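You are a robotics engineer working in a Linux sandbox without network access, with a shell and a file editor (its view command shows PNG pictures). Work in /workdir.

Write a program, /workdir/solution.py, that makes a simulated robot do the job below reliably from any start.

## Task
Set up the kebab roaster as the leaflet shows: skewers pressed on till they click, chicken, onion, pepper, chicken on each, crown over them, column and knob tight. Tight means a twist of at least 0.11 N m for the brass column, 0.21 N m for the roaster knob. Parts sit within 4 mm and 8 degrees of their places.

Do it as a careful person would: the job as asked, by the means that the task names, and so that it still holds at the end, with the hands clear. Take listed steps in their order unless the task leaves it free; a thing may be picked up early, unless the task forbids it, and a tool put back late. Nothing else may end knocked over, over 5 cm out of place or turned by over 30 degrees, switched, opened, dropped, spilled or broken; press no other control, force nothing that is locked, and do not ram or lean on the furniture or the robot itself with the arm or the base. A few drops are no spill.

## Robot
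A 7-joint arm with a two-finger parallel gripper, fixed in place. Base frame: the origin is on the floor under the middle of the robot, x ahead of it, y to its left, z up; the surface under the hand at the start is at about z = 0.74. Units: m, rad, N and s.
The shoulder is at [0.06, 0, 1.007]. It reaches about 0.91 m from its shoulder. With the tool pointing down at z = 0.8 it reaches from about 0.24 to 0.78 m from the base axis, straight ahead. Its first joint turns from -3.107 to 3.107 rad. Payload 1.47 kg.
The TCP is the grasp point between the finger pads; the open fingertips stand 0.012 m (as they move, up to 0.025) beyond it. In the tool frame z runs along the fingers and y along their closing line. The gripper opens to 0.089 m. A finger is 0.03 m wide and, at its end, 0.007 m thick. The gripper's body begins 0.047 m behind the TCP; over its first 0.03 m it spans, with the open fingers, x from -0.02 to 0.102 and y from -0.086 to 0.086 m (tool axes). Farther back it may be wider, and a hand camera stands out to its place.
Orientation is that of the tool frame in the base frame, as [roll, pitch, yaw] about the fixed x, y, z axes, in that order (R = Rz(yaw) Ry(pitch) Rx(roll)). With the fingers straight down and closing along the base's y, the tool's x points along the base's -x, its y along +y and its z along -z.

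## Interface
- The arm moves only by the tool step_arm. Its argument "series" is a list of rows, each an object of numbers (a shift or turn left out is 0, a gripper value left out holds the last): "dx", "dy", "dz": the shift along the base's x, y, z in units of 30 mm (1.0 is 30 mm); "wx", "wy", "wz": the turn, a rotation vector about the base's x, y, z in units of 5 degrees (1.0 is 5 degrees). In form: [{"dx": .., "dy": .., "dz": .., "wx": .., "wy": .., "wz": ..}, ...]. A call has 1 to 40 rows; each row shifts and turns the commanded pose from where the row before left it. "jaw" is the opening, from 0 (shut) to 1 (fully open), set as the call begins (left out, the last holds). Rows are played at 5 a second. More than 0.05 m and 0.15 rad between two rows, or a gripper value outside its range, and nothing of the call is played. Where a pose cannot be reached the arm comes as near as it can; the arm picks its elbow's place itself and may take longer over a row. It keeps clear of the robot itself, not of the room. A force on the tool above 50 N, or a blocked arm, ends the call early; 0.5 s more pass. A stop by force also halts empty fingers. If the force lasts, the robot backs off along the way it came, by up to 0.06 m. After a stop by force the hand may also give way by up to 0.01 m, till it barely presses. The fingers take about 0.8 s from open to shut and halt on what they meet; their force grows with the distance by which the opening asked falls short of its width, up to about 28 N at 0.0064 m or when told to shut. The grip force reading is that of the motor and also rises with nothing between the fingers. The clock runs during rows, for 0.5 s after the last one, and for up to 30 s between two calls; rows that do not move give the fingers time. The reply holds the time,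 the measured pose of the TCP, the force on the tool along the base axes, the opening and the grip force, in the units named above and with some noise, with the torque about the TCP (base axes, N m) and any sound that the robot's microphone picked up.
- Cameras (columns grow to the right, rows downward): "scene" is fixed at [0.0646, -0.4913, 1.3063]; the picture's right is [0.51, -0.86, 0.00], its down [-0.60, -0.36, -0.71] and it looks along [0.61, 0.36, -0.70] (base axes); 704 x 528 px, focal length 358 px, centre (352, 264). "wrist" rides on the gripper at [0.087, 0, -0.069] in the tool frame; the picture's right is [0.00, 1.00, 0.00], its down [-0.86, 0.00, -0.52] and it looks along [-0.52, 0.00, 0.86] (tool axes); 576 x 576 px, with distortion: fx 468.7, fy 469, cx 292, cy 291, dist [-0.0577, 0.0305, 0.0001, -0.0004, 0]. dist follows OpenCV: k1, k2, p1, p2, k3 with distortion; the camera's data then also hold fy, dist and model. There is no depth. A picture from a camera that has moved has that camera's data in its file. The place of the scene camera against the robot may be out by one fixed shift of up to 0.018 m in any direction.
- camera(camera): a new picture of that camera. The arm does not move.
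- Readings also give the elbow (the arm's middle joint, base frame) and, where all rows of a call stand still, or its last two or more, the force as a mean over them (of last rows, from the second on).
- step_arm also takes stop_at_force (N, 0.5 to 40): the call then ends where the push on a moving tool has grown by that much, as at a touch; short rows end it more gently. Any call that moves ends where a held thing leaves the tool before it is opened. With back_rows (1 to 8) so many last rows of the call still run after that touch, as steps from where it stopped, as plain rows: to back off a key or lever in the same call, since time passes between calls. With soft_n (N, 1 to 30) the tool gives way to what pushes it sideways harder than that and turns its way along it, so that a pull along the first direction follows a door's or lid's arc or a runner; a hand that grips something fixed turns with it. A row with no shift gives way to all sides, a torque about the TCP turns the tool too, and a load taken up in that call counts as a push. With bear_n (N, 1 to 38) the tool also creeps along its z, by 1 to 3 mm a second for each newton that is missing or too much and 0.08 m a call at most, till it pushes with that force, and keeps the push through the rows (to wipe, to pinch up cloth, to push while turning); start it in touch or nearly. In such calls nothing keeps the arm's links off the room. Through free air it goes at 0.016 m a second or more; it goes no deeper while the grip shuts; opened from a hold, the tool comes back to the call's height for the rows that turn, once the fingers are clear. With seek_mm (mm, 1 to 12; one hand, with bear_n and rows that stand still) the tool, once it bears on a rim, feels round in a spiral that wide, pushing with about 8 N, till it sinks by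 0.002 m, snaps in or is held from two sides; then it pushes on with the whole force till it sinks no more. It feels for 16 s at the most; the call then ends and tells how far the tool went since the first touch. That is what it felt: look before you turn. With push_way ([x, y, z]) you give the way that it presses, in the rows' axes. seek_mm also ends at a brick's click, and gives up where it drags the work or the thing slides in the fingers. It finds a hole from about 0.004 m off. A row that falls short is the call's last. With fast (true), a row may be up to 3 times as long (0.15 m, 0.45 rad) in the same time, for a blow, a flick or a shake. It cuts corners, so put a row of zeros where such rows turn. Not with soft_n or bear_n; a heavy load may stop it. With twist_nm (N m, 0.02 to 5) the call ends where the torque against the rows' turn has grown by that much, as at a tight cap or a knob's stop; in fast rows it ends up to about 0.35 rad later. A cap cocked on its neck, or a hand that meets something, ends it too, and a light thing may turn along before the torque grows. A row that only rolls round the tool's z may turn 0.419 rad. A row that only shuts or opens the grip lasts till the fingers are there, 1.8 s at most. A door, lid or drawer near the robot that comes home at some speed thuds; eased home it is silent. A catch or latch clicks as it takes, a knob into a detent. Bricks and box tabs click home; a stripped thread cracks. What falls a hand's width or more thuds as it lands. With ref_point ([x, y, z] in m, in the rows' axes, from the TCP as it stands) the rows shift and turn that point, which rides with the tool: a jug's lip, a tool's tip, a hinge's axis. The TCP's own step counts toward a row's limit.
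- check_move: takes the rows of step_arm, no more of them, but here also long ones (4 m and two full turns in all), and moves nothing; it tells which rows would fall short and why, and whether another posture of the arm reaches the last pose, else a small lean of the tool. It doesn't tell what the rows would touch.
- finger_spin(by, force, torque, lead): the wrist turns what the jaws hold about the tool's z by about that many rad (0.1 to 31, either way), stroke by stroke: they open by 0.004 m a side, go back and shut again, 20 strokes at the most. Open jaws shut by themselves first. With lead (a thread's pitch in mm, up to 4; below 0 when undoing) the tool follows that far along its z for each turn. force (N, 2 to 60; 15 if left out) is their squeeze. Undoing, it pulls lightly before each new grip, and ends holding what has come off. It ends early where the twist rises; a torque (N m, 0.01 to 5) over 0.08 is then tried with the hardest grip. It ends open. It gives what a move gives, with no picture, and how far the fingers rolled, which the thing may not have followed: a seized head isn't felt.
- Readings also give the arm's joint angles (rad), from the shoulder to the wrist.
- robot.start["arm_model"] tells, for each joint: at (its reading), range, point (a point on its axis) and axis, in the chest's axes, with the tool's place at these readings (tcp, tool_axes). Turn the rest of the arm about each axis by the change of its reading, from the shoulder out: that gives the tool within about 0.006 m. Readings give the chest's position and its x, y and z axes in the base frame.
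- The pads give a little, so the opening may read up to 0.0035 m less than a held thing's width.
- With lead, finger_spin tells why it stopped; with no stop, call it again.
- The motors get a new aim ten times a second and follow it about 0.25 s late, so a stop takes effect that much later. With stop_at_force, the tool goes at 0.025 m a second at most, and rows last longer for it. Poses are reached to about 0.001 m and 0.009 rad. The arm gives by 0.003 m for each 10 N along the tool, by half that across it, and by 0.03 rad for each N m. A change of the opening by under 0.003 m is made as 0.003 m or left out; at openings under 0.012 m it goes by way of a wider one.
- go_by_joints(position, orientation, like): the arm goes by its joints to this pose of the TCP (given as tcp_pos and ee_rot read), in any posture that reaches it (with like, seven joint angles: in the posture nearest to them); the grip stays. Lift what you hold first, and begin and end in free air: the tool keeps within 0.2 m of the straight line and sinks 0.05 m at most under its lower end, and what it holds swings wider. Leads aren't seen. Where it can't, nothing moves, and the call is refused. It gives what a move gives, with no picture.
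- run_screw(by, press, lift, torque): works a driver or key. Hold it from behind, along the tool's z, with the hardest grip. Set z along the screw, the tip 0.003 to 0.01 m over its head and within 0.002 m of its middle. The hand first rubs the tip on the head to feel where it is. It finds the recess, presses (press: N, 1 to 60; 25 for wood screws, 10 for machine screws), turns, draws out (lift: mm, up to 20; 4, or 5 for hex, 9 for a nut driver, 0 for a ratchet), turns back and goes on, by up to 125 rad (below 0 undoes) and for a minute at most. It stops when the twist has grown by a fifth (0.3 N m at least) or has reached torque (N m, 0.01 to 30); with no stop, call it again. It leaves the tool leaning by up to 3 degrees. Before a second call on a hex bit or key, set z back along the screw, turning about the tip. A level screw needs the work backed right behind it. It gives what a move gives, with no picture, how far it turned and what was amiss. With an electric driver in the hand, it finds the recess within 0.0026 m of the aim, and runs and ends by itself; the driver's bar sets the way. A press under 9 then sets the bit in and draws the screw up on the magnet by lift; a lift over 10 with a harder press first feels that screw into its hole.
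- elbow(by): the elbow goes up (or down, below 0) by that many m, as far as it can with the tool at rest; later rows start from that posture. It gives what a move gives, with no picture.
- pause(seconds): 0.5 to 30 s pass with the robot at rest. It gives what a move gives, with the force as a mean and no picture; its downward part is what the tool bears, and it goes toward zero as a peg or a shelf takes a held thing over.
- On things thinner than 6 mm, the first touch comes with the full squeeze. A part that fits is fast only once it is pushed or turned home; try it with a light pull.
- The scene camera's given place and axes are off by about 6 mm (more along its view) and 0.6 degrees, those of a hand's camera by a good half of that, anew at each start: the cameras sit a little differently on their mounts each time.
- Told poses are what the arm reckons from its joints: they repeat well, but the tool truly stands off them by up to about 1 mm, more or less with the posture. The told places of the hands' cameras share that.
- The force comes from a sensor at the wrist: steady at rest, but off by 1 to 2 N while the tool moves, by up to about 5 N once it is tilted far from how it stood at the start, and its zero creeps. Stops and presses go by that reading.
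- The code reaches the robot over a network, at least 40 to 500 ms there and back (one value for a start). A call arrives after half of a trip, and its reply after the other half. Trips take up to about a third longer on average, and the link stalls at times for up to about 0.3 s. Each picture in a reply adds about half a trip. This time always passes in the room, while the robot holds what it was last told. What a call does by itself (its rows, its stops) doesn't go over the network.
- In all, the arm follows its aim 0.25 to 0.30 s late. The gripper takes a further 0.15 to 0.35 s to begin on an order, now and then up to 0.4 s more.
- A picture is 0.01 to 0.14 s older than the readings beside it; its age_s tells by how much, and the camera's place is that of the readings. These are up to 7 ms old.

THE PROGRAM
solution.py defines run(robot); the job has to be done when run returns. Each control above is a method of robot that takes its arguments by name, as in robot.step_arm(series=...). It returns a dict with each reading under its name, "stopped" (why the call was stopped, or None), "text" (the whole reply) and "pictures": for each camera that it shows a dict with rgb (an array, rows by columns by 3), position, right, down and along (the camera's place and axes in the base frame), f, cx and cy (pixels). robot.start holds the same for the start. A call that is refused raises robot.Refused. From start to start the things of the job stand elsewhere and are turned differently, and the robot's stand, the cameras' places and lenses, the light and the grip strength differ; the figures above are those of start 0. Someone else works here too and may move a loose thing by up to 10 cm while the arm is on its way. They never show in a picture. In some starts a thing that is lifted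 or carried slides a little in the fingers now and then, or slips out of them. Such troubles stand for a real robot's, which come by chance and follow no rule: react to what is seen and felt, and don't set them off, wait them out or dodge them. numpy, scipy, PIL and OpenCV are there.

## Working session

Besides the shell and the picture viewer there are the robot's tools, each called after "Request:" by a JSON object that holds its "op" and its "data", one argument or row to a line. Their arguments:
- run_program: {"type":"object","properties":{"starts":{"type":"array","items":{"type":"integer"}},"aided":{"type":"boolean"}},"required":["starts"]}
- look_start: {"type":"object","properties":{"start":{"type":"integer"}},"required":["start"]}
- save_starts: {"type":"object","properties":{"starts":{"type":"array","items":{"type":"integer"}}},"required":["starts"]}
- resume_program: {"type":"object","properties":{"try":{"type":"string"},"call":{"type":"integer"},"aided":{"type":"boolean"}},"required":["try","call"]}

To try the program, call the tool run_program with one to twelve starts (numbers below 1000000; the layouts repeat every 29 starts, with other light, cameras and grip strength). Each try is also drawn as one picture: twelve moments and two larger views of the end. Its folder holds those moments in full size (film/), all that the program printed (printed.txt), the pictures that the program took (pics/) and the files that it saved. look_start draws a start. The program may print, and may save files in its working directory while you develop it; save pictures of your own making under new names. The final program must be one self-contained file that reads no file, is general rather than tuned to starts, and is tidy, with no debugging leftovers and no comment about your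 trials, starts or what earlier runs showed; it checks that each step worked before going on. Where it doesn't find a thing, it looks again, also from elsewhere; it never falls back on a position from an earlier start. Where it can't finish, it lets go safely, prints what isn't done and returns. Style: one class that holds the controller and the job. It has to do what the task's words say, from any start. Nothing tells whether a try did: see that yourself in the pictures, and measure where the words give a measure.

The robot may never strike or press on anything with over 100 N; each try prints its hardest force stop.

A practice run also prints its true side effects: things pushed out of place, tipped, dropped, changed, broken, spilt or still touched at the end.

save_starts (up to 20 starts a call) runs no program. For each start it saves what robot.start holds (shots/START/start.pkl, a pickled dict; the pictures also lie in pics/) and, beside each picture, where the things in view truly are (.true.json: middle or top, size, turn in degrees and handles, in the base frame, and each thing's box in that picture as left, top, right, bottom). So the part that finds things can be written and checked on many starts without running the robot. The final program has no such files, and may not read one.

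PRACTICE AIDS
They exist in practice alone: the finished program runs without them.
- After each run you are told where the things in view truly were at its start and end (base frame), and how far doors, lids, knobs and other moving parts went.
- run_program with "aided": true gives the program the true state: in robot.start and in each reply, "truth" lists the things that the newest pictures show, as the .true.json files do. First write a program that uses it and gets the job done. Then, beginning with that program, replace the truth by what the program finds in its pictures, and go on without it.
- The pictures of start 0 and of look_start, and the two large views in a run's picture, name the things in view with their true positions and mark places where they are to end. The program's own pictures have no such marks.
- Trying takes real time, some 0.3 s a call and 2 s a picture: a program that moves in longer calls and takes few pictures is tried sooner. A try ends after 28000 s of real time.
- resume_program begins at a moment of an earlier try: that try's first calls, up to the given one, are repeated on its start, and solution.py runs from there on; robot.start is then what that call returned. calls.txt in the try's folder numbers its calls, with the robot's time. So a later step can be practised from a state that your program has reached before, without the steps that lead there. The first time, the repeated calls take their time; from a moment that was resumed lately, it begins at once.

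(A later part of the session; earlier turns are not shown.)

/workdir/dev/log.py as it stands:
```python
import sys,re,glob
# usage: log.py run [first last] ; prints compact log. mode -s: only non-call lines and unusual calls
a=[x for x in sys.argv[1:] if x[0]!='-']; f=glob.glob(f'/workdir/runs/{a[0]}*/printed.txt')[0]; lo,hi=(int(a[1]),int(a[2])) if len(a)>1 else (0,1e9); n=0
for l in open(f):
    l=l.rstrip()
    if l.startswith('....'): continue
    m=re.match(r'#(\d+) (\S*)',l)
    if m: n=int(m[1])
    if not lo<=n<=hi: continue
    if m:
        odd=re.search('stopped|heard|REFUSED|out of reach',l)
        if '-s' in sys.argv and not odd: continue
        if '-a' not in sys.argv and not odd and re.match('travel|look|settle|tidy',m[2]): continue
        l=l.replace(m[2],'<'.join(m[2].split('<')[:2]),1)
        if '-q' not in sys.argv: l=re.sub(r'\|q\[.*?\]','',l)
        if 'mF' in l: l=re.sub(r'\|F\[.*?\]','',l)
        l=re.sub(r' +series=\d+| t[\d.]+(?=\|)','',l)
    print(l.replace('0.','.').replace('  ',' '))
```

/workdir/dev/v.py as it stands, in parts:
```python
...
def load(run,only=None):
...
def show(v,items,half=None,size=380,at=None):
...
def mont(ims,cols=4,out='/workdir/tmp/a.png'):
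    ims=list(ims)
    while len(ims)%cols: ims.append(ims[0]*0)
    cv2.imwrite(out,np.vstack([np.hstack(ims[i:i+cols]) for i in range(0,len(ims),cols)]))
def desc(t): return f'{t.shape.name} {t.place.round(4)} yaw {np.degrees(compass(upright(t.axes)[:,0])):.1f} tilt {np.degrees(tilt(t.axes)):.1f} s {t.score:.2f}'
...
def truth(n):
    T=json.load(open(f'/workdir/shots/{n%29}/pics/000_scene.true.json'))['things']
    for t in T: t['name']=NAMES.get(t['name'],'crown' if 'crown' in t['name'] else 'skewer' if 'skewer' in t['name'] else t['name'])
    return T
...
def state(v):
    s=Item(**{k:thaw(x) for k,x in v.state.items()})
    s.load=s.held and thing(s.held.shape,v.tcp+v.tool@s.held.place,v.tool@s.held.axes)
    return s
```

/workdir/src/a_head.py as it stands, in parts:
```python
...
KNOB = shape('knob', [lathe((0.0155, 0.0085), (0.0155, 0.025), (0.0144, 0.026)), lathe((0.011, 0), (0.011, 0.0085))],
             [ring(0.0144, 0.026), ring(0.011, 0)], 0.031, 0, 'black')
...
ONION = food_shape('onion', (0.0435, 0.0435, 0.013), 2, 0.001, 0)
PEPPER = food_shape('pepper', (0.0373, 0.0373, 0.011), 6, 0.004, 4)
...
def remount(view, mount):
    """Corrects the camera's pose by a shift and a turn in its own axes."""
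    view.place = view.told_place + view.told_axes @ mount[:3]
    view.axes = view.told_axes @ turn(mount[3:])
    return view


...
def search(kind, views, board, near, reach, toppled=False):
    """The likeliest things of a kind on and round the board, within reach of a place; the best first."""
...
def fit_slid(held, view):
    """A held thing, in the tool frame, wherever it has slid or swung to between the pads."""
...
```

```bash
cd /workdir && python3 dev/log.py 009_start58 0 110 | cut -c1-260 | head -90
```

```text
STEP column [.   .   .0056] real 0
  mount [ .0005 -.0009 .0009 -.0042 .0033 -.0008] pan [ .4698 -.0801 .754 ] yaw -89 tilt .0 s .61
  pan [.0806 .061 ] [.0007] .56
  stock pepper 3 [.79 .77 .72 .26 .25]
  stock chicken 6 [.85 .79 .79 .73 .67 .48 .35 .32]
  stock onion 3 [.84 .78 .64 .2 .18]
  stock column 1 [.57 .19 .13]
  stock crown 1 [.62 .2 .2 ]
  stock knob 1 [.49 .45 .41]
  stock skewer 3 [.59 .57 .54 .36 .26]
  examine moved 0 column [ .5744 -.2829 .754 ] yaw 1 tilt .0 s .67 | column [ .5743 -.283  .7541] yaw 1 tilt .1 s .67
  choose .01 [ .574 -.283 .862 2.11  .   .034]
  again [.158 .0166] .57
#29 rise<lower stop_at_force=8|[.5743,-.2831,.8618]|F[.3,.1,.1]|T[-.01,.03,.0]|gap.0336|gf.1
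#35 set_gap<grasp jaw=.0|[.5752,-.2828,.8612]|mF[.11,-.12,.01]|T[.0,.05,.0]|gap.018|gf28.0
#36 rise<fetch|[.5745,-.2826,.8918]|F[.1,.0,-2.9]|T[.0,.01,.0]|gap.018|gf27.8
  held [ -.6 -.2 107.2] [.2 .2] .00 | still [ .1  .2 106.9] [-.1 -.3] .66 | slid [ 2.9 .4 92.1] [-6.6 -1.2] .71
  choose .0 [ .47 -.08  .869 2.443 .002 .032]
  held [ .1  .2 106.9] [-.1 -.3] .66 | still [ .7  . 106.5] [-.2 -.2] .63 | slid [ 7.2 .6 93.1] [-1.1 -1.5] .67
  pan [-.2533 -.1569] [-.0017] .53
#41 rise<lower stop_at_force=5|[.469,-.0803,.8703]|F[.5,-.3,-2.4]|T[.01,.03,.0]|gap.018|gf27.9|stopped in row 9: the force on the tool changed by as much as was asked; the commanded pose now lies on the row's line,as far along as the tool got
#42 rise<lower stop_at_force=8|[.4691,-.0801,.8702]|F[-1.3,.4,2.5]|T[.0,.07,.02]|gap.018|gf28.4
#43 screw_on<screw_column finger_spin by=31 lead=1 torque=.17|[.4691,-.0801,.867]|mF[.14,-.08,-.26]|T[-.01,.04,.0]|gap.0284|gf.0|fingers rolled: 17.802|strokes: 7
#44 screw_on<screw_column finger_spin by=31 lead=1 torque=.17|[.4691,-.0798,.8655]|mF[.04,.18,-.09]|T[.0,.0,.0]|gap.0284|gf.1|fingers rolled: 7.191|strokes: 5|stopped: the twist at the wrist rose to the torque asked for
#45 set_gap<let_go jaw=.478|[.4692,-.0798,.8655]|mF[-.01,.05,-.08]|T[-.01,.0,-.01]|gap.0424|gf.1
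#46 rise<let_go|[.4687,-.0793,.8955]|F[.1,.1,-.3]|T[-.02,.02,.0]|gap.0424|gf.0
  pan [-.892  .7588] [-.0106] .49
  CONFIRM column [ .4956 .0593 1.428 ] .47
  pan [.3507 .2727] [-.0002] .46
  CONFIRM column [ .0597 -.1817 4.436 ] .51
  pan [-.1634 -.1174] [.0008] .48
  CONFIRM column [1.2533 1.4626 2.1579] .52
STEP skewer [.   .065 .0056] real 175
  examine moved 0 skewer [ .4244 -.2862 .754 ] yaw 5 tilt .0 s .65 | skewer [ .4244 -.2862 .7541] yaw 4 tilt .1 s .66
  choose .0 [ .424 -.286 .844 1.477 .   .023]
  again [-.1259 -.1466] .62
#59 rise<lower stop_at_force=8|[.4239,-.286,.844]|F[.4,-.3,-.2]|T[.06,.05,.0]|gap.0224|gf.1
#60 set_gap<grasp jaw=.0|[.4238,-.286,.8441]|mF[.42,-.26,-.15]|T[.04,.03,.0]|gap.0068|gf28.0
#61 rise<fetch|[.4245,-.2862,.8745]|F[.0,-.3,-1.3]|T[.05,-.01,.0]|gap.0068|gf27.7
  held [ .2 -. 9.1] [.1 . ] .00 | still [ .1 -.3 9.3] [-.  .1] .54 | slid [-51.6  1.5 84.4] [29.  .4] .53
  choose .05 [ .534 -.079 .852 3.142 .   .021]
  held [ .1 -.3 9.3] [-.  .1] .54 | still [ .4 -.7 9.6] [-.1 .4] .54 | slid [ 1.1 -.7 91.2] [-6.2 .6] .52
  pan [.1758 .0558] [-.0002] .55
#66 rise<lower stop_at_force=5|[.534,-.0789,.8524]|F[.4,-.2,-1.2]|T[.03,.04,.0]|gap.0068|gf27.8
#67 rise<lower stop_at_force=8|[.5341,-.0789,.8524]|F[.2,-.4,-1.1]|T[.04,.06,.0]|gap.0068|gf27.6
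#68 rise<lower stop_at_force=16|[.5381,-.0791,.8504]|F[1.0,-.1,.9]|T[.01,-.07,.01]|gap.0068|gf28.0|stopped in row 8: the force on the tool changed by as much as was asked; the commanded pose now lies on the row's line,as far along as the tool got
#69 rise<lower stop_at_force=24|[.5385,-.0792,.8502]|F[-.1,-.1,2.9]|T[.04,.09,.0]|gap.0068|gf28.3|stopped in row 8: the force on the tool changed by as much as was asked; the commanded pose now lies on the row's line,as far along as the tool got
#70 rise<lower stop_at_force=32|[.539,-.0794,.8486]|F[1.5,.3,1.7]|T[.07,-.09,-.01]|gap.0068|gf28.1|stopped in row 9: the force on the tool changed by as much as was asked; the commanded pose now lies on the row's line,as far along as the tool got
#71 rise<lower stop_at_force=40|[.5392,-.0793,.8486]|F[1.8,.4,.8]|T[.06,-.12,.0]|gap.0068|gf28.1|stopped in row 12: the force on the tool changed by as much as was asked; the commanded pose now lies on the row's line,as far along as the tool got
Setback with the skewer: it did not click.
#72 rise<free_hand|[.5371,-.0792,.877]|F[.2,-.3,-1.2]|T[.05,.01,.0]|gap.0068|gf28.4
  choose .26 [.333 .271 .845 4.189 .002 .021]
#74 rise<lower stop_at_force=4|[.3317,.2722,.843]|F[.1,-.9,2.4]|T[.02,.11,.0]|gap.0068|gf28.0
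#75 set_gap<let_go jaw=.234|[.3318,.2724,.843]|mF[.34,-.46,2.36]|T[.06,.06,.0]|gap.0208|gf.1
#76 rise<let_go|[.332,.2717,.8716]|F[.5,-.2,-.3]|T[.01,.07,-.01]|gap.0208|gf.1
  pan [-.6819 -.0938] [.003] .54
  stock pepper 3 [.79 .78 .73 .29 .29]
  stock chicken 6 [.82 .81 .81 .79 .69 .47 .28 .24]
  stock onion 3 [.86 .83 .72 .2 .17]
  stock crown 1 [.65 .25 .24]
  stock knob 1 [.55 .37 .31]
  stock skewer 3 [.61 .49 .45 .44 .42]
  examine moved 1 skewer [ .3495 -.2879 .754 ] yaw -3 tilt .0 s .68 | skewer [ .3494 -.2878 .7546] yaw -1 tilt .1 s .68
  choose .0 [ .349 -.288 .844 1.867 .   .023]
  again [-.2511 .3698] .67
#91 rise<lower stop_at_force=8|[.3493,-.2883,.8431]|F[.2,-.2,-.3]|T[.04,.03,.0]|gap.0232|gf.1
#92 set_gap<grasp jaw=.0|[.3493,-.2884,.8435]|mF[.09,-.32,-.18]|T[.04,.04,.0]|gap.0068|gf27.2
#93 rise<fetch|[.3496,-.2881,.8739]|F[.0,-.4,-1.5]|T[.05,-.01,-.01]|gap.0068|gf27.7
  held [-1.2 .1 89.5] [ .2 -.1] .00 | still [-.9 -.1 89.6] [ .1 -. ] .51 | slid [-42.2  1.8 69. ] [32.3 .2] .52
  choose .03 [ .534 -.078 .852 3.142 -.002 .021]
  held [-.9 -.1 89.6] [ .1 -. ] .51 | still [-.3 -.5 89.8] [-.  .2] .55 | slid [ .6 -.6 9.1] [-6.1 .4] .51
  pan [.6092 .3341] [-.0016] .55
#102 rise<lower stop_at_force=5|[.5349,-.0783,.8516]|F[.2,-.3,-1.2]|T[.05,.03,-.01]|gap.0068|gf28.0
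#103 rise<lower stop_at_force=8|[.535,-.0784,.8519]|F[.3,-.3,-1.2]|T[.04,.04,-.01]|gap.0068|gf27.9
#104 rise<lower stop_at_force=16|[.5353,-.0788,.8478]|F[-6.5,-.1,1.5]|T[.06,.15,-.02]|gap.0068|gf28.3|heard: snap|stopped in row 8: the force on the tool changed by as much as was asked; the commanded pose now lies on the row's line,as far along as the tool go
#105 set_gap<let_go jaw=.234|[.5353,-.0788,.8477]|mF[.04,-.28,-.27]|T[.06,.03,-.01]|gap.0208|gf.0
#106 rise<let_go|[.5384,-.0785,.8792]|F[.1,-.1,-.6]|T[.02,.01,.0]|gap.0208|gf.0
  pan [ .1941 -.232 ] [.0002] .47
  CONFIRM skewer [.3536 .0185 1.131 ] .55
STEP skewer [-.0563 -.0325 .0056] real 304
```

```bash
cd /workdir && sed -i "s/print(l.replace('0.','.').replace('  ',' '))/l=re.sub(r'stopped in row (\\\\d+): the force on the tool changed.*got',r'STOP@\\\\1',l); print(re.sub(r'(?<![\\\\d])0\\\\.','.',l).replace('  ',' '))/" dev/log.py && tail -2 dev/log.py && python3 dev/log.py 009_start66 0 90 | cut -c1-230 | head -70
```

```text
        l=re.sub(r' +series=\d+| t[\d.]+(?=\|)','',l)
    l=re.sub(r'stopped in row (\d+): the force on the tool changed.*got',r'STOP@\1',l); print(re.sub(r'(?<![\d])0\.','.',l).replace('  ',' '))
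STEP column [.   .   .0056] real 0
  mount [-.0014 -.0031 -.0063 -.0012 -.0049 .0003] pan [.4028 .4609 .754 ] yaw 39 tilt .0 s .58
  pan [ .0508 -.0118] [-.0005] .54
  stock pepper 3 [.79 .77 .73 .28 .26]
  stock chicken 6 [.81 .81 .7 .67 .66 .59 .34 .31]
  stock onion 3 [.83 .72 .7 .17 .15]
  stock column 1 [.55 .17 .16]
  stock crown 1 [.74 .22 .2 ]
  stock knob 1 [.57 .47 .43]
  stock skewer 3 [.53 .51 .51 .27 .22]
  examine moved 1 column [.5652 .3753 .754 ] yaw 44 tilt .0 s .67 | column [.565 .3754 .7547] yaw 45 tilt .1 s .68
  choose .0 [.565 .375 .862 2.871 .  .034]
  again [-.9508 .2748] .55
#27 rise<lower stop_at_force=8|[.565,.3749,.8616]|F[.0,-.1,-.1]|T[.03,-.02,.01]|gap.0339|gf.0
#31 set_gap<grasp jaw=.0|[.5644,.3752,.862]|mF[.42,.09,.1]|T[-.01,.05,-.01]|gap.0178|gf27.9
#32 rise<fetch|[.5646,.3752,.8918]|F[-.1,-.2,-2.4]|T[.03,-.02,.0]|gap.0178|gf27.7
  held [ .  .1 108. ] [-.2 -.1] .00 | still [ 1.7 -.4 107.7] [-.6 .3] .66 | slid [ 6.1 -.1 92. ] [-10.6 -.5] .82 SLID
  choose .0 [.414 .461 .854 3.142 .186 .032]
  held [ 6.1 -.1 92. ] [-10.6 -.5] .82 | still [ 6.1 -.2 92. ] [-10.6 -.5] .73 | slid [ 9.4 -.1 92.4] [-15.1 -.9] .68
  pan [ .1865 -.3095] [.0043] .41
#41 rise<lower stop_at_force=5|[.4145,.4618,.8679]|F[-.1,-.8,-1.3]|T[.07,.03,-.01]|gap.0178|gf28.2|STOP@4
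#42 rise<lower stop_at_force=8|[.4148,.4619,.8679]|F[.7,-.8,-1.9]|T[.13,.05,-.03]|gap.0178|gf27.7|STOP@4
#43 rise<slide_on|[.4145,.4617,.8703]|F[.4,-.4,-2.4]|T[.07,.03,-.01]|gap.0178|gf27.4
#49 rise<lower stop_at_force=5|[.4126,.4598,.8679]|F[.3,-.4,-2.2]|T[.04,.04,.01]|gap.0178|gf27.7|STOP@4
#50 rise<lower stop_at_force=8|[.4129,.46,.8679]|F[-.2,-.3,-2.2]|T[.03,-.01,.0]|gap.0178|gf27.8|STOP@4
#51 rise<slide_on|[.4128,.4601,.8706]|F[.3,-.5,-2.2]|T[.05,.05,-.02]|gap.0178|gf27.4
#54 rise<lower stop_at_force=5|[.4148,.4602,.8679]|F[.1,-.3,-2.1]|T[.01,-.05,.0]|gap.0178|gf27.5|STOP@5
#55 rise<lower stop_at_force=8|[.4153,.4598,.8678]|F[.1,-.7,-1.9]|T[.06,-.02,.0]|gap.0178|gf27.8|STOP@4
#56 rise<slide_on|[.4153,.46,.8702]|F[.2,-.3,-2.7]|T[.06,.02,.0]|gap.0178|gf27.8
#59 rise<lower stop_at_force=5|[.414,.4596,.8679]|F[.1,-.6,-1.9]|T[.07,-.02,-.01]|gap.0178|gf27.9|STOP@4
#60 rise<lower stop_at_force=8|[.4142,.4597,.8678]|F[-.1,-.8,-2.0]|T[.07,-.04,-.02]|gap.0178|gf28.3|STOP@4
#61 rise<slide_on|[.4143,.4598,.8701]|F[-.1,-.4,-2.8]|T[.07,-.03,-.01]|gap.0178|gf27.6
#67 rise<lower stop_at_force=5|[.4144,.4606,.8678]|F[.2,-.6,-2.2]|T[.06,.02,-.01]|gap.0178|gf28.2|STOP@5
#68 rise<lower stop_at_force=8|[.4147,.4608,.8678]|F[-.2,-.2,-2.5]|T[.04,-.04,.0]|gap.0178|gf28.2|STOP@4
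#69 rise<slide_on|[.4136,.4612,.87]|F[.3,-.4,-3.0]|T[.08,.05,-.01]|gap.0178|gf28.3
#71 rise<lower stop_at_force=5|[.412,.4605,.8679]|F[.2,-.6,-1.9]|T[.08,-.01,-.01]|gap.0178|gf27.7|STOP@4
#72 rise<lower stop_at_force=8|[.4122,.4607,.8678]|F[.1,-.8,-1.5]|T[.08,-.02,-.01]|gap.0178|gf28.1|STOP@4
#73 rise<slide_on|[.4123,.4609,.8713]|F[.1,-.6,-2.5]|T[.1,.0,-.01]|gap.0178|gf27.7
#76 rise<lower stop_at_force=5|[.4164,.46,.8675]|F[.2,-.7,-2.3]|T[.09,-.04,-.01]|gap.0178|gf28.3|STOP@5
#77 rise<lower stop_at_force=8|[.417,.461,.8675]|F[-.3,-.4,-1.9]|T[.03,-.04,.01]|gap.0178|gf27.5|STOP@5
#78 rise<slide_on|[.4164,.4596,.8695]|F[.3,-.5,-2.4]|T[.08,.02,-.01]|gap.0178|gf28.5
Setback with the column: it would not go on.
#79 rise<free_hand|[.4162,.4599,.9]|F[-.2,-.6,-2.9]|T[.12,-.05,-.01]|gap.0178|gf28.6
  choose .01 [.523 .091 .846 2.443 .185 .032]
#81 rise<lower stop_at_force=4|[.5218,.0899,.8489]|F[.4,-.4,-2.1]|T[.05,.04,.02]|gap.0178|gf27.9|STOP@6
#82 set_gap<let_go jaw=.359|[.5219,.0899,.8491]|mF[.32,-.41,.07]|T[.04,.01,.01]|gap.0315|gf.1
#83 rise<let_go|[.5222,.0897,.8791]|F[.1,-.6,-.2]|T[.11,.02,-.01]|gap.0315|gf.0
  pan [-.2604 .3303] [-.0017] .55
  stock pepper 3 [.8 .78 .7 .27 .27]
  stock chicken 6 [.82 .8 .77 .7 .69 .65 .37 .34]
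  stock onion 3 [.83 .82 .8 .15 .11]
  stock column 1 [.59 .42 .36]
  stock crown 1 [.75 .15 .15]
  stock knob 1 [.61 .4 .37]
  stock skewer 3 [.53 .51 .5 .44 .42]
```

```bash
cd /workdir && python3 dev/log.py 009_start75 0 70 | cut -c1-230 | head -50; python3 dev/log.py 009_start58 110 260 | cut -c1-200 | grep -v stock | head -70
```

```text
STEP column [.   .   .0056] real 0
  mount [ .0026 .0034 .003 -.0043 .0006 -.0004] pan [.527 .411 .754] yaw -37 tilt .0 s .52
  pan [-.0755 .1771] [.0014] .45
  stock pepper 3 [.78 .71 .71 .27 .26]
  stock chicken 6 [.74 .73 .72 .71 .67 .63 .34 .26]
  stock onion 3 [.82 .7 .52 .23 .18]
  stock column 1 [.59 .16 .15]
  stock crown 1 [.55 .21 .2 ]
  stock knob 1 [.59 .37 .37]
  stock skewer 3 [.52 .5 .42 .28 .24]
  examine moved 0 column [.7073 .3042 .754 ] yaw 45 tilt .0 s .62 | column [.7071 .3043 .7545] yaw -15 tilt .1 s .63
  choose .24 [ .707 .304 .862 3.934 -.05  .034]
  again [-.6843 -.5921] .58
#27 rise<lower stop_at_force=8|[.7063,.3035,.8618]|F[-.1,.3,-.1]|T[-.03,-.02,.0]|gap.0343|gf.1
#28 set_gap<grasp jaw=.0|[.7067,.3033,.8623]|mF[-.16,.2,-.09]|T[-.06,-.03,.0]|gap.0179|gf27.8
#29 rise<fetch|[.7059,.3033,.8914]|F[.2,-.1,-3.0]|T[.02,.03,.0]|gap.0179|gf27.3
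  held [ -5.  -.1 108.2] [2.8 .1] .00 | still [ -3.6 -.2 107.9] [2. .3] .65 | slid [ -3.5 -.2 108. ] [1.9 .3] .65
  choose .0 [ .527 .411 .87  4.189 -.035 .032]
  held [ -3.6 -.2 107.9] [2. .3] .65 | still [ -3.  .2 109.5] [2.1 . ] .63 | slid [ -3.3  .2 110.2] [1.8 . ] .64
  pan [-.1825 -.0086] [-.0023] .44
#38 rise<lower stop_at_force=5|[.5262,.4102,.8734]|F[.1,.5,-2.6]|T[-.01,.0,.01]|gap.0179|gf27.7|STOP@9
#39 rise<lower stop_at_force=8|[.5263,.4102,.8734]|F[-.3,-.1,-.8]|T[-.02,.03,.01]|gap.0179|gf27.9
#40 set_gap<let_go jaw=.36|[.5261,.41,.8723]|mF[-.02,.0,-.02]|T[-.02,.03,.01]|gap.0317|gf.1
#41 rise<let_go|[.5263,.4109,.9023]|F[.2,.1,-.2]|T[-.01,.02,.0]|gap.0317|gf.1
  choose .0 [.527 .411 .872 4.153 .  .034]
  again [ .2589 -.1766] .56
#46 rise<lower stop_at_force=8|[.5268,.4117,.8725]|F[.1,.0,-.1]|T[.0,.01,.0]|gap.0341|gf.0
#49 set_gap<grasp jaw=.0|[.5268,.411,.8722]|mF[-.11,.11,-.01]|T[.03,-.03,.01]|gap.0179|gf27.6
#50 screw_on<screw_column finger_spin by=31 lead=1 torque=.17|[.5271,.4109,.8695]|mF[.05,-.01,.0]|T[-.01,.0,.0]|gap.0283|gf.1|fingers rolled: 18.85|strokes: 7
#51 screw_on<screw_column finger_spin by=31 lead=1 torque=.17|[.5263,.4107,.8689]|mF[.16,.02,.23]|T[.0,.02,.0]|gap.0283|gf.0|fingers rolled: 5.393|strokes: 4|stopped: the twist at the wrist rose to the torque asked for
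#52 set_gap<let_go jaw=.477|[.5263,.4107,.8689]|mF[.08,-.08,.16]|T[.0,.01,.0]|gap.0424|gf.1
#53 rise<let_go|[.5265,.411,.8991]|F[.3,-.1,-.5]|T[.02,.03,.0]|gap.0424|gf.0
  pan [ .1719 -.4524] [-.] .49
  CONFIRM column [-.2114 .247 11.9503] .4
  pan [-.2642 -.1545] [.] .44
  CONFIRM column [ .0955 .0124 11.4113] .4
  pan [-.0854 .382 ] [.0025] .44
  CONFIRM column [ .1197 -.377  6.3365] .47
Setback with the column: it is not seen in its place.
  pan [ .2149 -.1808] [.0005] .49
  stock pepper 3 [.79 .77 .71 .28 .27]
  stock chicken 6 [.82 .74 .74 .73 .65 .65 .29 .26]
  stock onion 3 [.83 .82 .65 .16 .15]
  stock column 1 [.52 .32 .32]
  stock crown 1 [.53 .17 .16]
  stock knob 1 [.62 .36 .29]
  stock skewer 3 [.54 .5 .47 .42 .42]
  examine moved 2 column [.5267 .4107 .754 ] yaw 2 tilt .0 s .45 | column [.5266 .4107 .7601] yaw 2 tilt .2 s .59
  choose .01 [.527 .411 .868 3.181 .  .034]
  examine moved 1 skewer [ .4994 -.2845 .754 ] yaw -3 tilt .0 s .65 | skewer [ .4992 -.2846 .7543] yaw -5 tilt .3 s .66
  choose .0 [ .499 -.284 .844 1.512 .   .023]
  again [-.1552 -.031 ] .62
#117 rise<lower stop_at_force=8|[.4999,-.2843,.8437]|F[.3,-.4,-.5]|T[.06,.04,.0]|gap.0228|gf.0
#118 set_gap<grasp jaw=.0|[.4996,-.2843,.8438]|mF[.06,-.33,-.41]|T[.09,.07,.0]|gap.0068|gf28.2
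#119 rise<fetch|[.4995,-.2846,.8739]|F[.3,-.4,-1.3]|T[.07,.05,-.01]|gap.0068|gf28.0
  held [ . -.1 89.8] [.1 .1] .00 | still [ .  .1 90. ] [ . -.] .53 | slid [-43.8  1.5 70.4] [34.4 .6] .54
  choose .13 [ .436 -.023 .852 5.236 -.   .021]
  held [ .  .1 90. ] [ . -.] .53 | still [ .4 .1 89.9] [-.2 . ] .54 | slid [-55.2  2.1 80.2] [31.9 -. ] .49
  pan [-.4043 .0371] [.0013] .49
#125 rise<lower stop_at_force=5|[.436,-.0235,.8523]|F[.3,-.4,-1.4]|T[.06,.05,.0]|gap.0068|gf27.8
#126 rise<lower stop_at_force=8|[.4359,-.0235,.8521]|F[.3,-.3,-1.3]|T[.06,.03,-.01]|gap.0068|gf28.0
#127 rise<lower stop_at_force=16|[.4371,-.0242,.85]|F[.1,-.5,-.1]|T[.03,.03,.0]|gap.0068|gf27.6|STOP@7
#128 rise<lower stop_at_force=24|[.4385,-.0241,.8474]|F[.8,.8,-2.7]|T[-.01,-.28,-.01]|gap.0068|gf28.1|heard: snap|STOP@9
#129 set_gap<let_go jaw=.234|[.439,-.0247,.8479]|mF[.21,-.14,-.95]|T[.11,.03,-.01]|gap.0208|gf.1
#130 rise<let_go|[.4388,-.0246,.8784]|F[.3,-.3,-.5]|T[.04,.05,-.01]|gap.0208|gf.2
  pan [ 2.3796 -.7913] [-.0045] .47
  CONFIRM skewer [-.3143 .7257 1.9819] .59
STEP skewer [ .0563 -.0325 .0056] real 337
  examine moved 55 skewer [.649 .0477 .739 ] yaw 1 tilt .0 s .11 | skewer [.6462 .0452 .7231] yaw 3 tilt 4.3 s .15
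Setback with the skewer: it is not where it was seen.
  pan [ .0456 -.0371] [-.0037] .58
  examine moved 23 skewer [ .274 -.3555 .754 ] yaw 3 tilt .0 s .11 | skewer [ .2879 -.4268 .7649] yaw -15 tilt 96.5 s .31
Setback with the skewer: it is not where it was seen.
  pan [.1455 .8706] [.0009] .57
  examine moved 49 skewer [.63  .2564 .739 ] yaw -1 tilt .0 s .09 | skewer [.6374 .1791 .7521] yaw -9 tilt 89.7 s .30
Setback with the skewer: it is not where it was seen.
  pan [-.2554 -.4049] [-.0016] .58
  examine moved 26 skewer [.2795 .1127 .739 ] yaw -2 tilt .0 s .18 | skewer [.2711 .1541 .751 ] yaw 12 tilt 90.2 s .36
  choose 7.0 [.273 .081 .785 1.592 .45 .015]
  again [-.3488 -.427 ] .15
Setback with the skewer: it has been moved.
  pan [ .0145 -.5571] [-.0001] .56
  examine moved 94 skewer [ .721 -.0535 .739 ] yaw 7 tilt .0 s .11 | skewer [ .718 -.1276 .7437] yaw 10 tilt 89.8 s .31
Setback with the skewer: it is not where it was seen.
  pan [.1534 .717 ] [.0016] .56
  examine moved 45 skewer [ .7304 -.1412 .739 ] yaw 3 tilt .0 s .03 | skewer [ .7146 -.0838 .748 ] yaw 11 tilt 93.3 s .36
  choose inf None
Setback with the skewer: there is no room for the hand.
  pan [-.148 -.2415] [-.0003] .6
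  examine moved 59 skewer [.2743 .0103 .739 ] yaw 2 tilt .0 s .13 | skewer [.2727 .0826 .7512] yaw -7 tilt 89.8 s .36
  choose 5.93 [.274 .007 .785 1.595 .7  .015]
  again [-.8815 -.2074] .16
Setback with the skewer: it has been moved.
Not done: skewer, chicken, chicken, chicken, onion, onion, onion, pepper, pepper, pepper, chicken, chicken, chicken, crown, knob.
real 662 cpu 199
```

```bash
cd /workdir && cp solution.py tmp/solution_009.py && sed -n 64,72p runs/009_start58/calls.txt | cut -c1-200 && cat > solution.py <<'E'
import numpy as np
def run(robot):
    def p(tag,r): print(tag, np.round(np.array(r['tcp_pos'])*1000,1), np.round(r['ee_rot'],3), r.get('mean force',r['ft_force']), r['wrist_torque'], r.get('heard',''), (r['stopped'] or '')[:20])
    p('start',robot.start)
    Z={'dx':0.0}
    for i in range(14):
        r=robot.step_arm(series=[{'dz':-1/30},Z,Z]); p(i,r)
        if 'heard' in r: break
    for j in range(4):
        r=robot.step_arm(series=[{'dz':(i+1)/4/30},Z,Z]); p('up',r)
E
```

```text
64 266.6 s camera
65 269.1 s step_arm
66 271.9 s step_arm
67 273.3 s step_arm
68 276.1 s step_arm
69 278.7 s step_arm
70 281.6 s step_arm
71 285.2 s step_arm
72 286.8 s step_arm
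```

Request:
{"op": "resume_program", "data": {
  "try": "009_start58",
  "call": 67
}}

```text
start 58: the program ran to its end; ended at 304 s after 18 calls; force stops 0; side effects: kb skewer1 is still touched; picture: runs/010_start58/film.png
truly, at the start (base frame, m): roaster pan middle [0.47, -0.08, 0.766], turned -89.0 degrees; chicken chunk middle [0.407, 0.196, 0.765], turned 10.0 degrees; onion round middle [0.646, 0.134, 0.756], turned -99.0 degrees; green pepper chunk middle [0.58, 0.127, 0.759], turned -89.0 degrees; chicken chunk middle [0.629, -0.05, 0.765], turned -20.0 degrees; chicken chunk middle [0.306, 0.143, 0.765], turned 177.0 degrees; onion round middle [0.522, 0.143, 0.76], turned 108.0 degrees; green pepper chunk middle [0.578, 0.205, 0.759], turned -89.0 degrees; chicken chunk middle [0.457, 0.13, 0.765], turned -115.0 degrees; chicken chunk middle [0.314, 0.053, 0.765], turned 76.0 degrees; onion round middle [0.487, 0.265, 0.76], turned 7.0 degrees; green pepper chunk middle [0.577, 0.283, 0.759], turned -89.0 degrees; chicken chunk middle [0.408, 0.356, 0.759], turned 19.0 degrees; three-armed crown middle [0.366, -0.433, 0.759], turned -169.0 degrees; upright skewer middle [0.349, -0.288, 0.821], turned -89.0 degrees; upright skewer middle [0.424, -0.287, 0.821], turned -89.0 degrees
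truly, at the end (base frame, m): roaster pan middle [0.467, -0.079, 0.766], turned -89.0 degrees; chicken chunk middle [0.407, 0.196, 0.765], turned 10.0 degrees; onion round middle [0.646, 0.134, 0.756], turned -99.0 degrees; green pepper chunk middle [0.58, 0.127, 0.759], turned -89.0 degrees; chicken chunk middle [0.629, -0.05, 0.765], turned -20.0 degrees; chicken chunk middle [0.306, 0.143, 0.765], turned 177.0 degrees; onion round middle [0.522, 0.143, 0.76], turned 108.0 degrees; green pepper chunk middle [0.578, 0.205, 0.759], turned -89.0 degrees; chicken chunk middle [0.457, 0.13, 0.765], turned -115.0 degrees; chicken chunk middle [0.314, 0.053, 0.765], turned 76.0 degrees; onion round middle [0.487, 0.265, 0.76], turned 7.0 degrees; green pepper chunk middle [0.577, 0.283, 0.759], turned -89.0 degrees; chicken chunk middle [0.408, 0.356, 0.759], turned 19.0 degrees; three-armed crown middle [0.366, -0.433, 0.759], turned -169.0 degrees; upright skewer middle [0.349, -0.288, 0.821], turned -89.0 degrees; upright skewer middle [0.532, -0.078, 0.827], turned 11.0 degrees
start [534.1 -78.9 852.4] [-3.14e+00  2.00e-03  2.00e-03] [0.2, -0.4, -1.1] [0.04, 0.06, 0.0]  
0 [534.1 -78.9 852.1] [-3.14e+00  2.00e-03  2.00e-03] [0.17, -0.35, -1.02] [0.04, 0.05, 0.0]  
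1 [534.3 -78.8 850.4] [-3.14e+00  2.00e-03  2.00e-03] [0.19, -0.36, -0.64] [0.03, 0.03, 0.0]  
2 [534.3 -78.9 850.4] [-3.14e+00  2.00e-03  2.00e-03] [-0.32, -0.24, 1.3] [0.03, 0.07, 0.0]  
3 [534.3 -78.9 850.4] [3.141e+00 0.000e+00 2.000e-03] [-0.01, -0.35, 2.41] [0.03, 0.06, 0.0]  
4 [534.4 -78.9 850.3] [-3.14e+00  2.00e-03  2.00e-03] [-0.69, -0.24, 4.34] [0.04, 0.12, 0.0]  
5 [534.5 -79.1 850.3] [-3.14e+00  2.00e-03  0.00e+00] [-1.39, -0.13, 6.22] [0.04, 0.15, 0.0]  
6 [534.7 -78.8 850.2] [3.141 0.    0.   ] [-1.62, -0.76, 7.73] [0.01, 0.15, 0.0]  
7 [535.3 -79.1 850.2] [-3.142e+00 -2.000e-03  0.000e+00] [-1.5, -0.1, 8.96] [-0.01, 0.11, 0.0]  
8 [535.6 -79.1 850.1] [-3.142e+00 -3.000e-03  0.000e+00] [-1.56, -0.25, 10.41] [-0.01, 0.15, 0.0]  
9 [536.1 -79.  849.9] [ 3.142 -0.005  0.   ] [-1.31, -0.12, 11.57] [-0.03, 0.14, 0.0]  
10 [536.4 -78.9 849.8] [ 3.142e+00 -5.000e-03  2.000e-03] [-1.32, 0.31, 13.16] [0.02, 0.14, 0.01]  
11 [537.3 -79.  849.9] [-3.142e+00 -7.000e-03  2.000e-03] [-1.07, 0.27, 14.26] [0.04, 0.16, 0.0]  
12 [537.8 -79.1 849.8] [-3.14e+00 -9.00e-03  2.00e-03] [-0.77, 0.53, 15.53] [0.07, 0.14, 0.0]  
13 [535.5 -79.1 847.4] [-3.141 -0.014  0.   ] [-5.52, 0.26, 16.2] [0.06, 0.25, 0.02] snap 
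up [535.7 -79.1 847.4] [-3.141 -0.014  0.   ] [-0.31, -0.3, 7.58] [0.05, -0.25, -0.03]  
up [535.7 -79.  847.4] [-3.141 -0.014  0.   ] [0.68, -1.08, 2.55] [0.03, -0.36, -0.02]  
up [535.6 -78.9 847.4] [-3.141 -0.014  0.   ] [4.64, -1.77, -4.66] [0.02, -0.49, -0.01]  
up [532.9 -78.2 847.2] [ 3.141 -0.005  0.   ] [3.49, -0.68, -8.46] [0.09, -0.41, -0.03]
```

```bash
cd /workdir
cat > dev/t.py <<'E'
from v import *
ims=[]
for run,n in (('009_start66',33),('009_start58',37),('009_start58',62)):
    v=load(run,[n])[0]; s=state(v)
    t=Item(**{**vars(v),'place':(v.place-v.tcp)@v.tool,'axes':v.tool.T@v.axes})
    sl=fit_slid(s.held,t)
    ims.append(show(t,[s.held,sl],size=576))
mont(ims,3)
E
cd dev && python3 t.py
```

```text
(no output)
```

View /workdir/tmp/a.png

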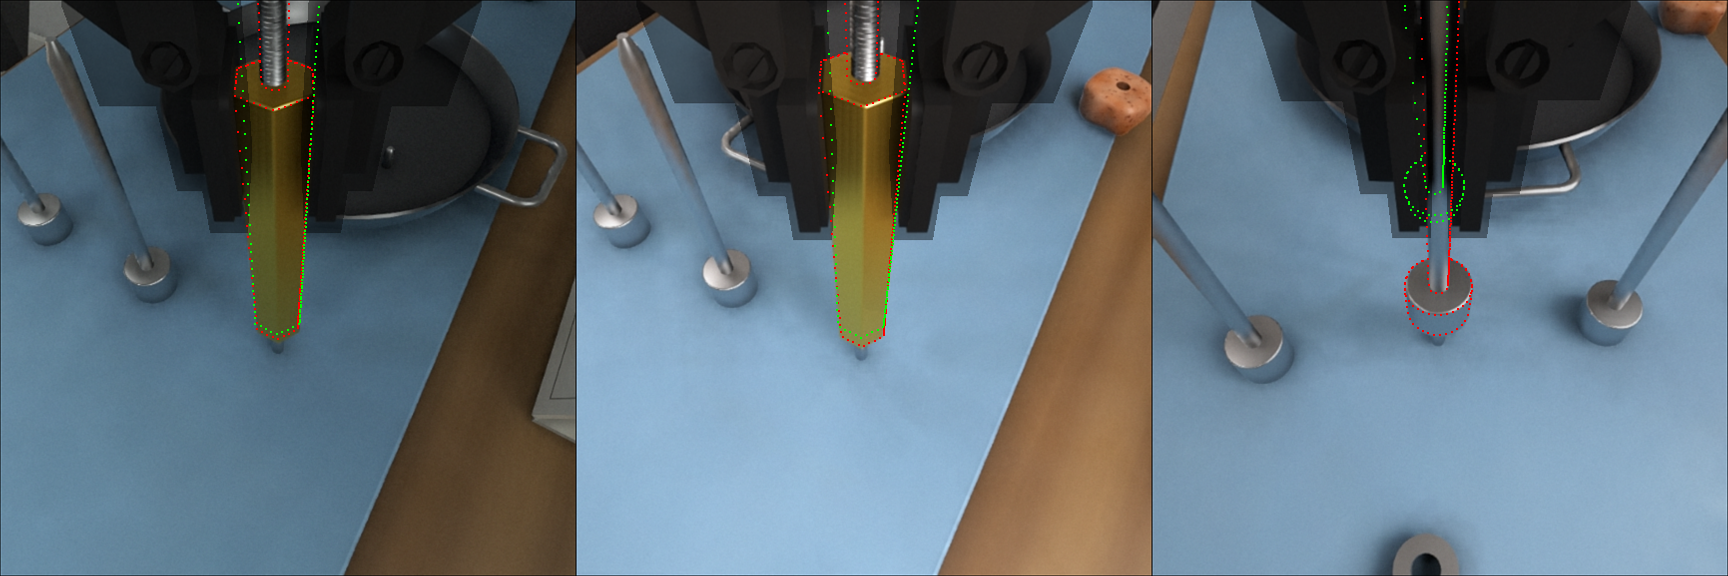

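```bash
cd /workdir && ls runs/009_start63/v*.pkl | head -12 | xargs -n1 basename | tr '\n' ' '; ls runs/009_start58/v*.pkl | xargs -n1 basename | tr '\n' ' ' | cut -c1-400; cat > dev/t.py <<'E'
from v import *
ims=[]
V=load('009_start63',range(0,22)); s=state(V[-1])
ims+=[show(v,s.loose,size=520) for v in V[:3]]
V=load('009_start58',range(77,86)); s=state(V[-1])
ims+=[show(v,s.loose,size=520) for v in V[:3]]
mont(ims,3)
for t in truth(63): print(t['name'],t['centre'],t['tilt'])
E
cd dev && python3 t.py
```

```text
v004.pkl v006.pkl v008.pkl v012.pkl v014.pkl v016.pkl v018.pkl v020.pkl v022.pkl v024.pkl v026.pkl v032.pkl v004.pkl v006.pkl v008.pkl v012.pkl v014.pkl v016.pkl v018.pkl v020.pkl v022.pkl v024.pkl v028.pkl v037.pkl v039.pkl v048.pkl v050.pkl v052.pkl v054.pkl v056.pkl v058.pkl v062.pkl v064.pkl v078.pkl v080.pkl v082.pkl v086.pkl v088.pkl v090.pkl v094.pkl v096.pkl v108.pkl v110.pkl v112.pkl v114.pkl v120.pkl v122.pkl v132.pkl v134.pkl v136.pkl v138.pkl v140.pkl v142.pkl v146.pkl v148.pkl v150.pkl v152
pan [0.462, -0.036, 0.766] 0
chicken [0.269, 0.379, 0.761] 37
onion [0.304, -0.088, 0.76] 0
pepper [0.574, 0.17, 0.759] 0
chicken [0.307, -0.022, 0.765] 0
chicken [0.509, 0.248, 0.765] 0
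onion [0.64, 0.085, 0.756] 28
pepper [0.573, 0.248, 0.759] 0
chicken [0.641, 0.355, 0.759] 29
chicken [0.27, 0.125, 0.765] 0
onion [0.471, 0.382, 0.756] 31
pepper [0.572, 0.326, 0.759] 0
chicken [0.423, 0.23, 0.765] 0
crown [0.429, -0.452, 0.759] 0
skewer [0.339, -0.243, 0.821] 0
skewer [0.414, -0.242, 0.821] 0
```

View /workdir/tmp/a.png

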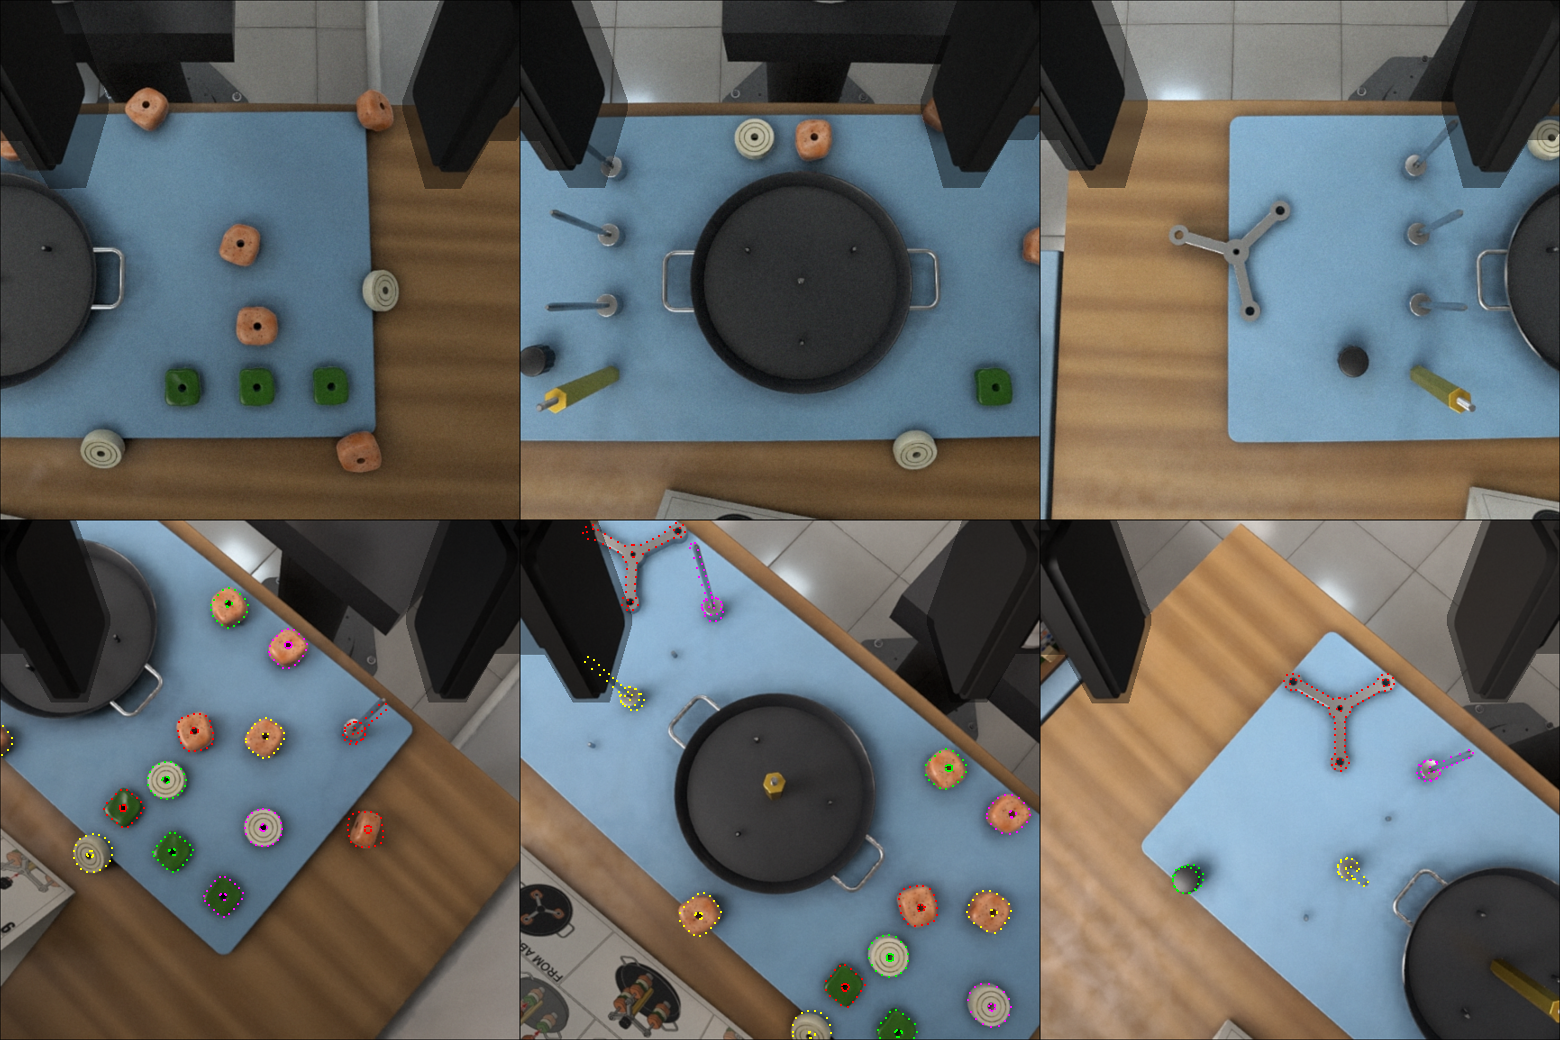

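```bash
cd /workdir && python3 dev/log.py 009_start63 0 22 | head -12; cat > dev/t.py <<'E'
from v import *
V=load('009_start63',range(0,23)); s=state(V[-1]); print(desc(s.board)); print([desc(i) for i in s.loose if i.shape in (PEPPER,ONION,KNOB)])
W=[remount(v,V[-1].mount) for v in V[:3]]
for v in W: v.board_tint=V[-1].board_tint
for k in (PEPPER,ONION):
    for it in search(k,W,s.board,s.board.place,0.6)[:4]: print(desc(it))
E
cd dev && python3 t.py
```

```text
STEP column [.   .   .0056] real 0
  mount [-.0017 -.0004 .0076 -.0014 -.001 -.0038] pan [ .4615 -.0369 .754 ] yaw -89 tilt .0 s .54
  pan [-.0081 .1158] [-.0001] .5
  stock pepper 3 [.78 .71 .25 .24 .24]
  stock chicken 6 [.77 .74 .73 .66 .58 .46 .36 .29]
  stock onion 3 [.65 .55 .24 .14 .13]
  stock column 1 [.62 .19 .19]
  stock crown 1 [.62 .19 .16]
  stock knob 1 [.71 .52 .32]
  stock skewer 3 [.52 .52 .51 .24 .19]
board [ 0.4512 -0.0314  0.754 ] yaw 0.6 tilt 0.0 s 0.60
['pepper [0.575  0.1696 0.7529] yaw 1.6 tilt 2.8 s 0.78', 'pepper [0.5729 0.3258 0.7535] yaw 1.3 tilt 2.3 s 0.71', 'pepper [ 0.3029 -0.0873  0.7542] yaw -1.3 tilt 1.0 s 0.25', 'onion [0.6416 0.0844 0.7488] yaw -0.2 tilt 0.8 s 0.65', 'onion [0.4721 0.3784 0.7534] yaw 0.0 tilt 1.8 s 0.55', 'onion [0.5718 0.248  0.7527] yaw 0.2 tilt 3.8 s 0.24', 'knob [ 0.5468 -0.3133  0.7559] yaw 1.6 tilt 2.0 s 0.71']
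pepper [0.575  0.1696 0.7529] yaw 1.6 tilt 2.8 s 0.78
pepper [0.5729 0.3258 0.7535] yaw 1.3 tilt 2.3 s 0.71
pepper [ 0.3029 -0.0873  0.7542] yaw -1.3 tilt 1.0 s 0.25
pepper [0.4222 0.2301 0.7536] yaw -0.0 tilt 1.1 s 0.24
onion [ 0.3041 -0.0877  0.7547] yaw 0.2 tilt 1.5 s 0.80
onion [0.6416 0.0844 0.7488] yaw -0.2 tilt 0.8 s 0.65
onion [0.4721 0.3784 0.7534] yaw 0.0 tilt 1.8 s 0.55
onion [0.5098 0.248  0.7531] yaw -0.2 tilt 0.5 s 0.28
```

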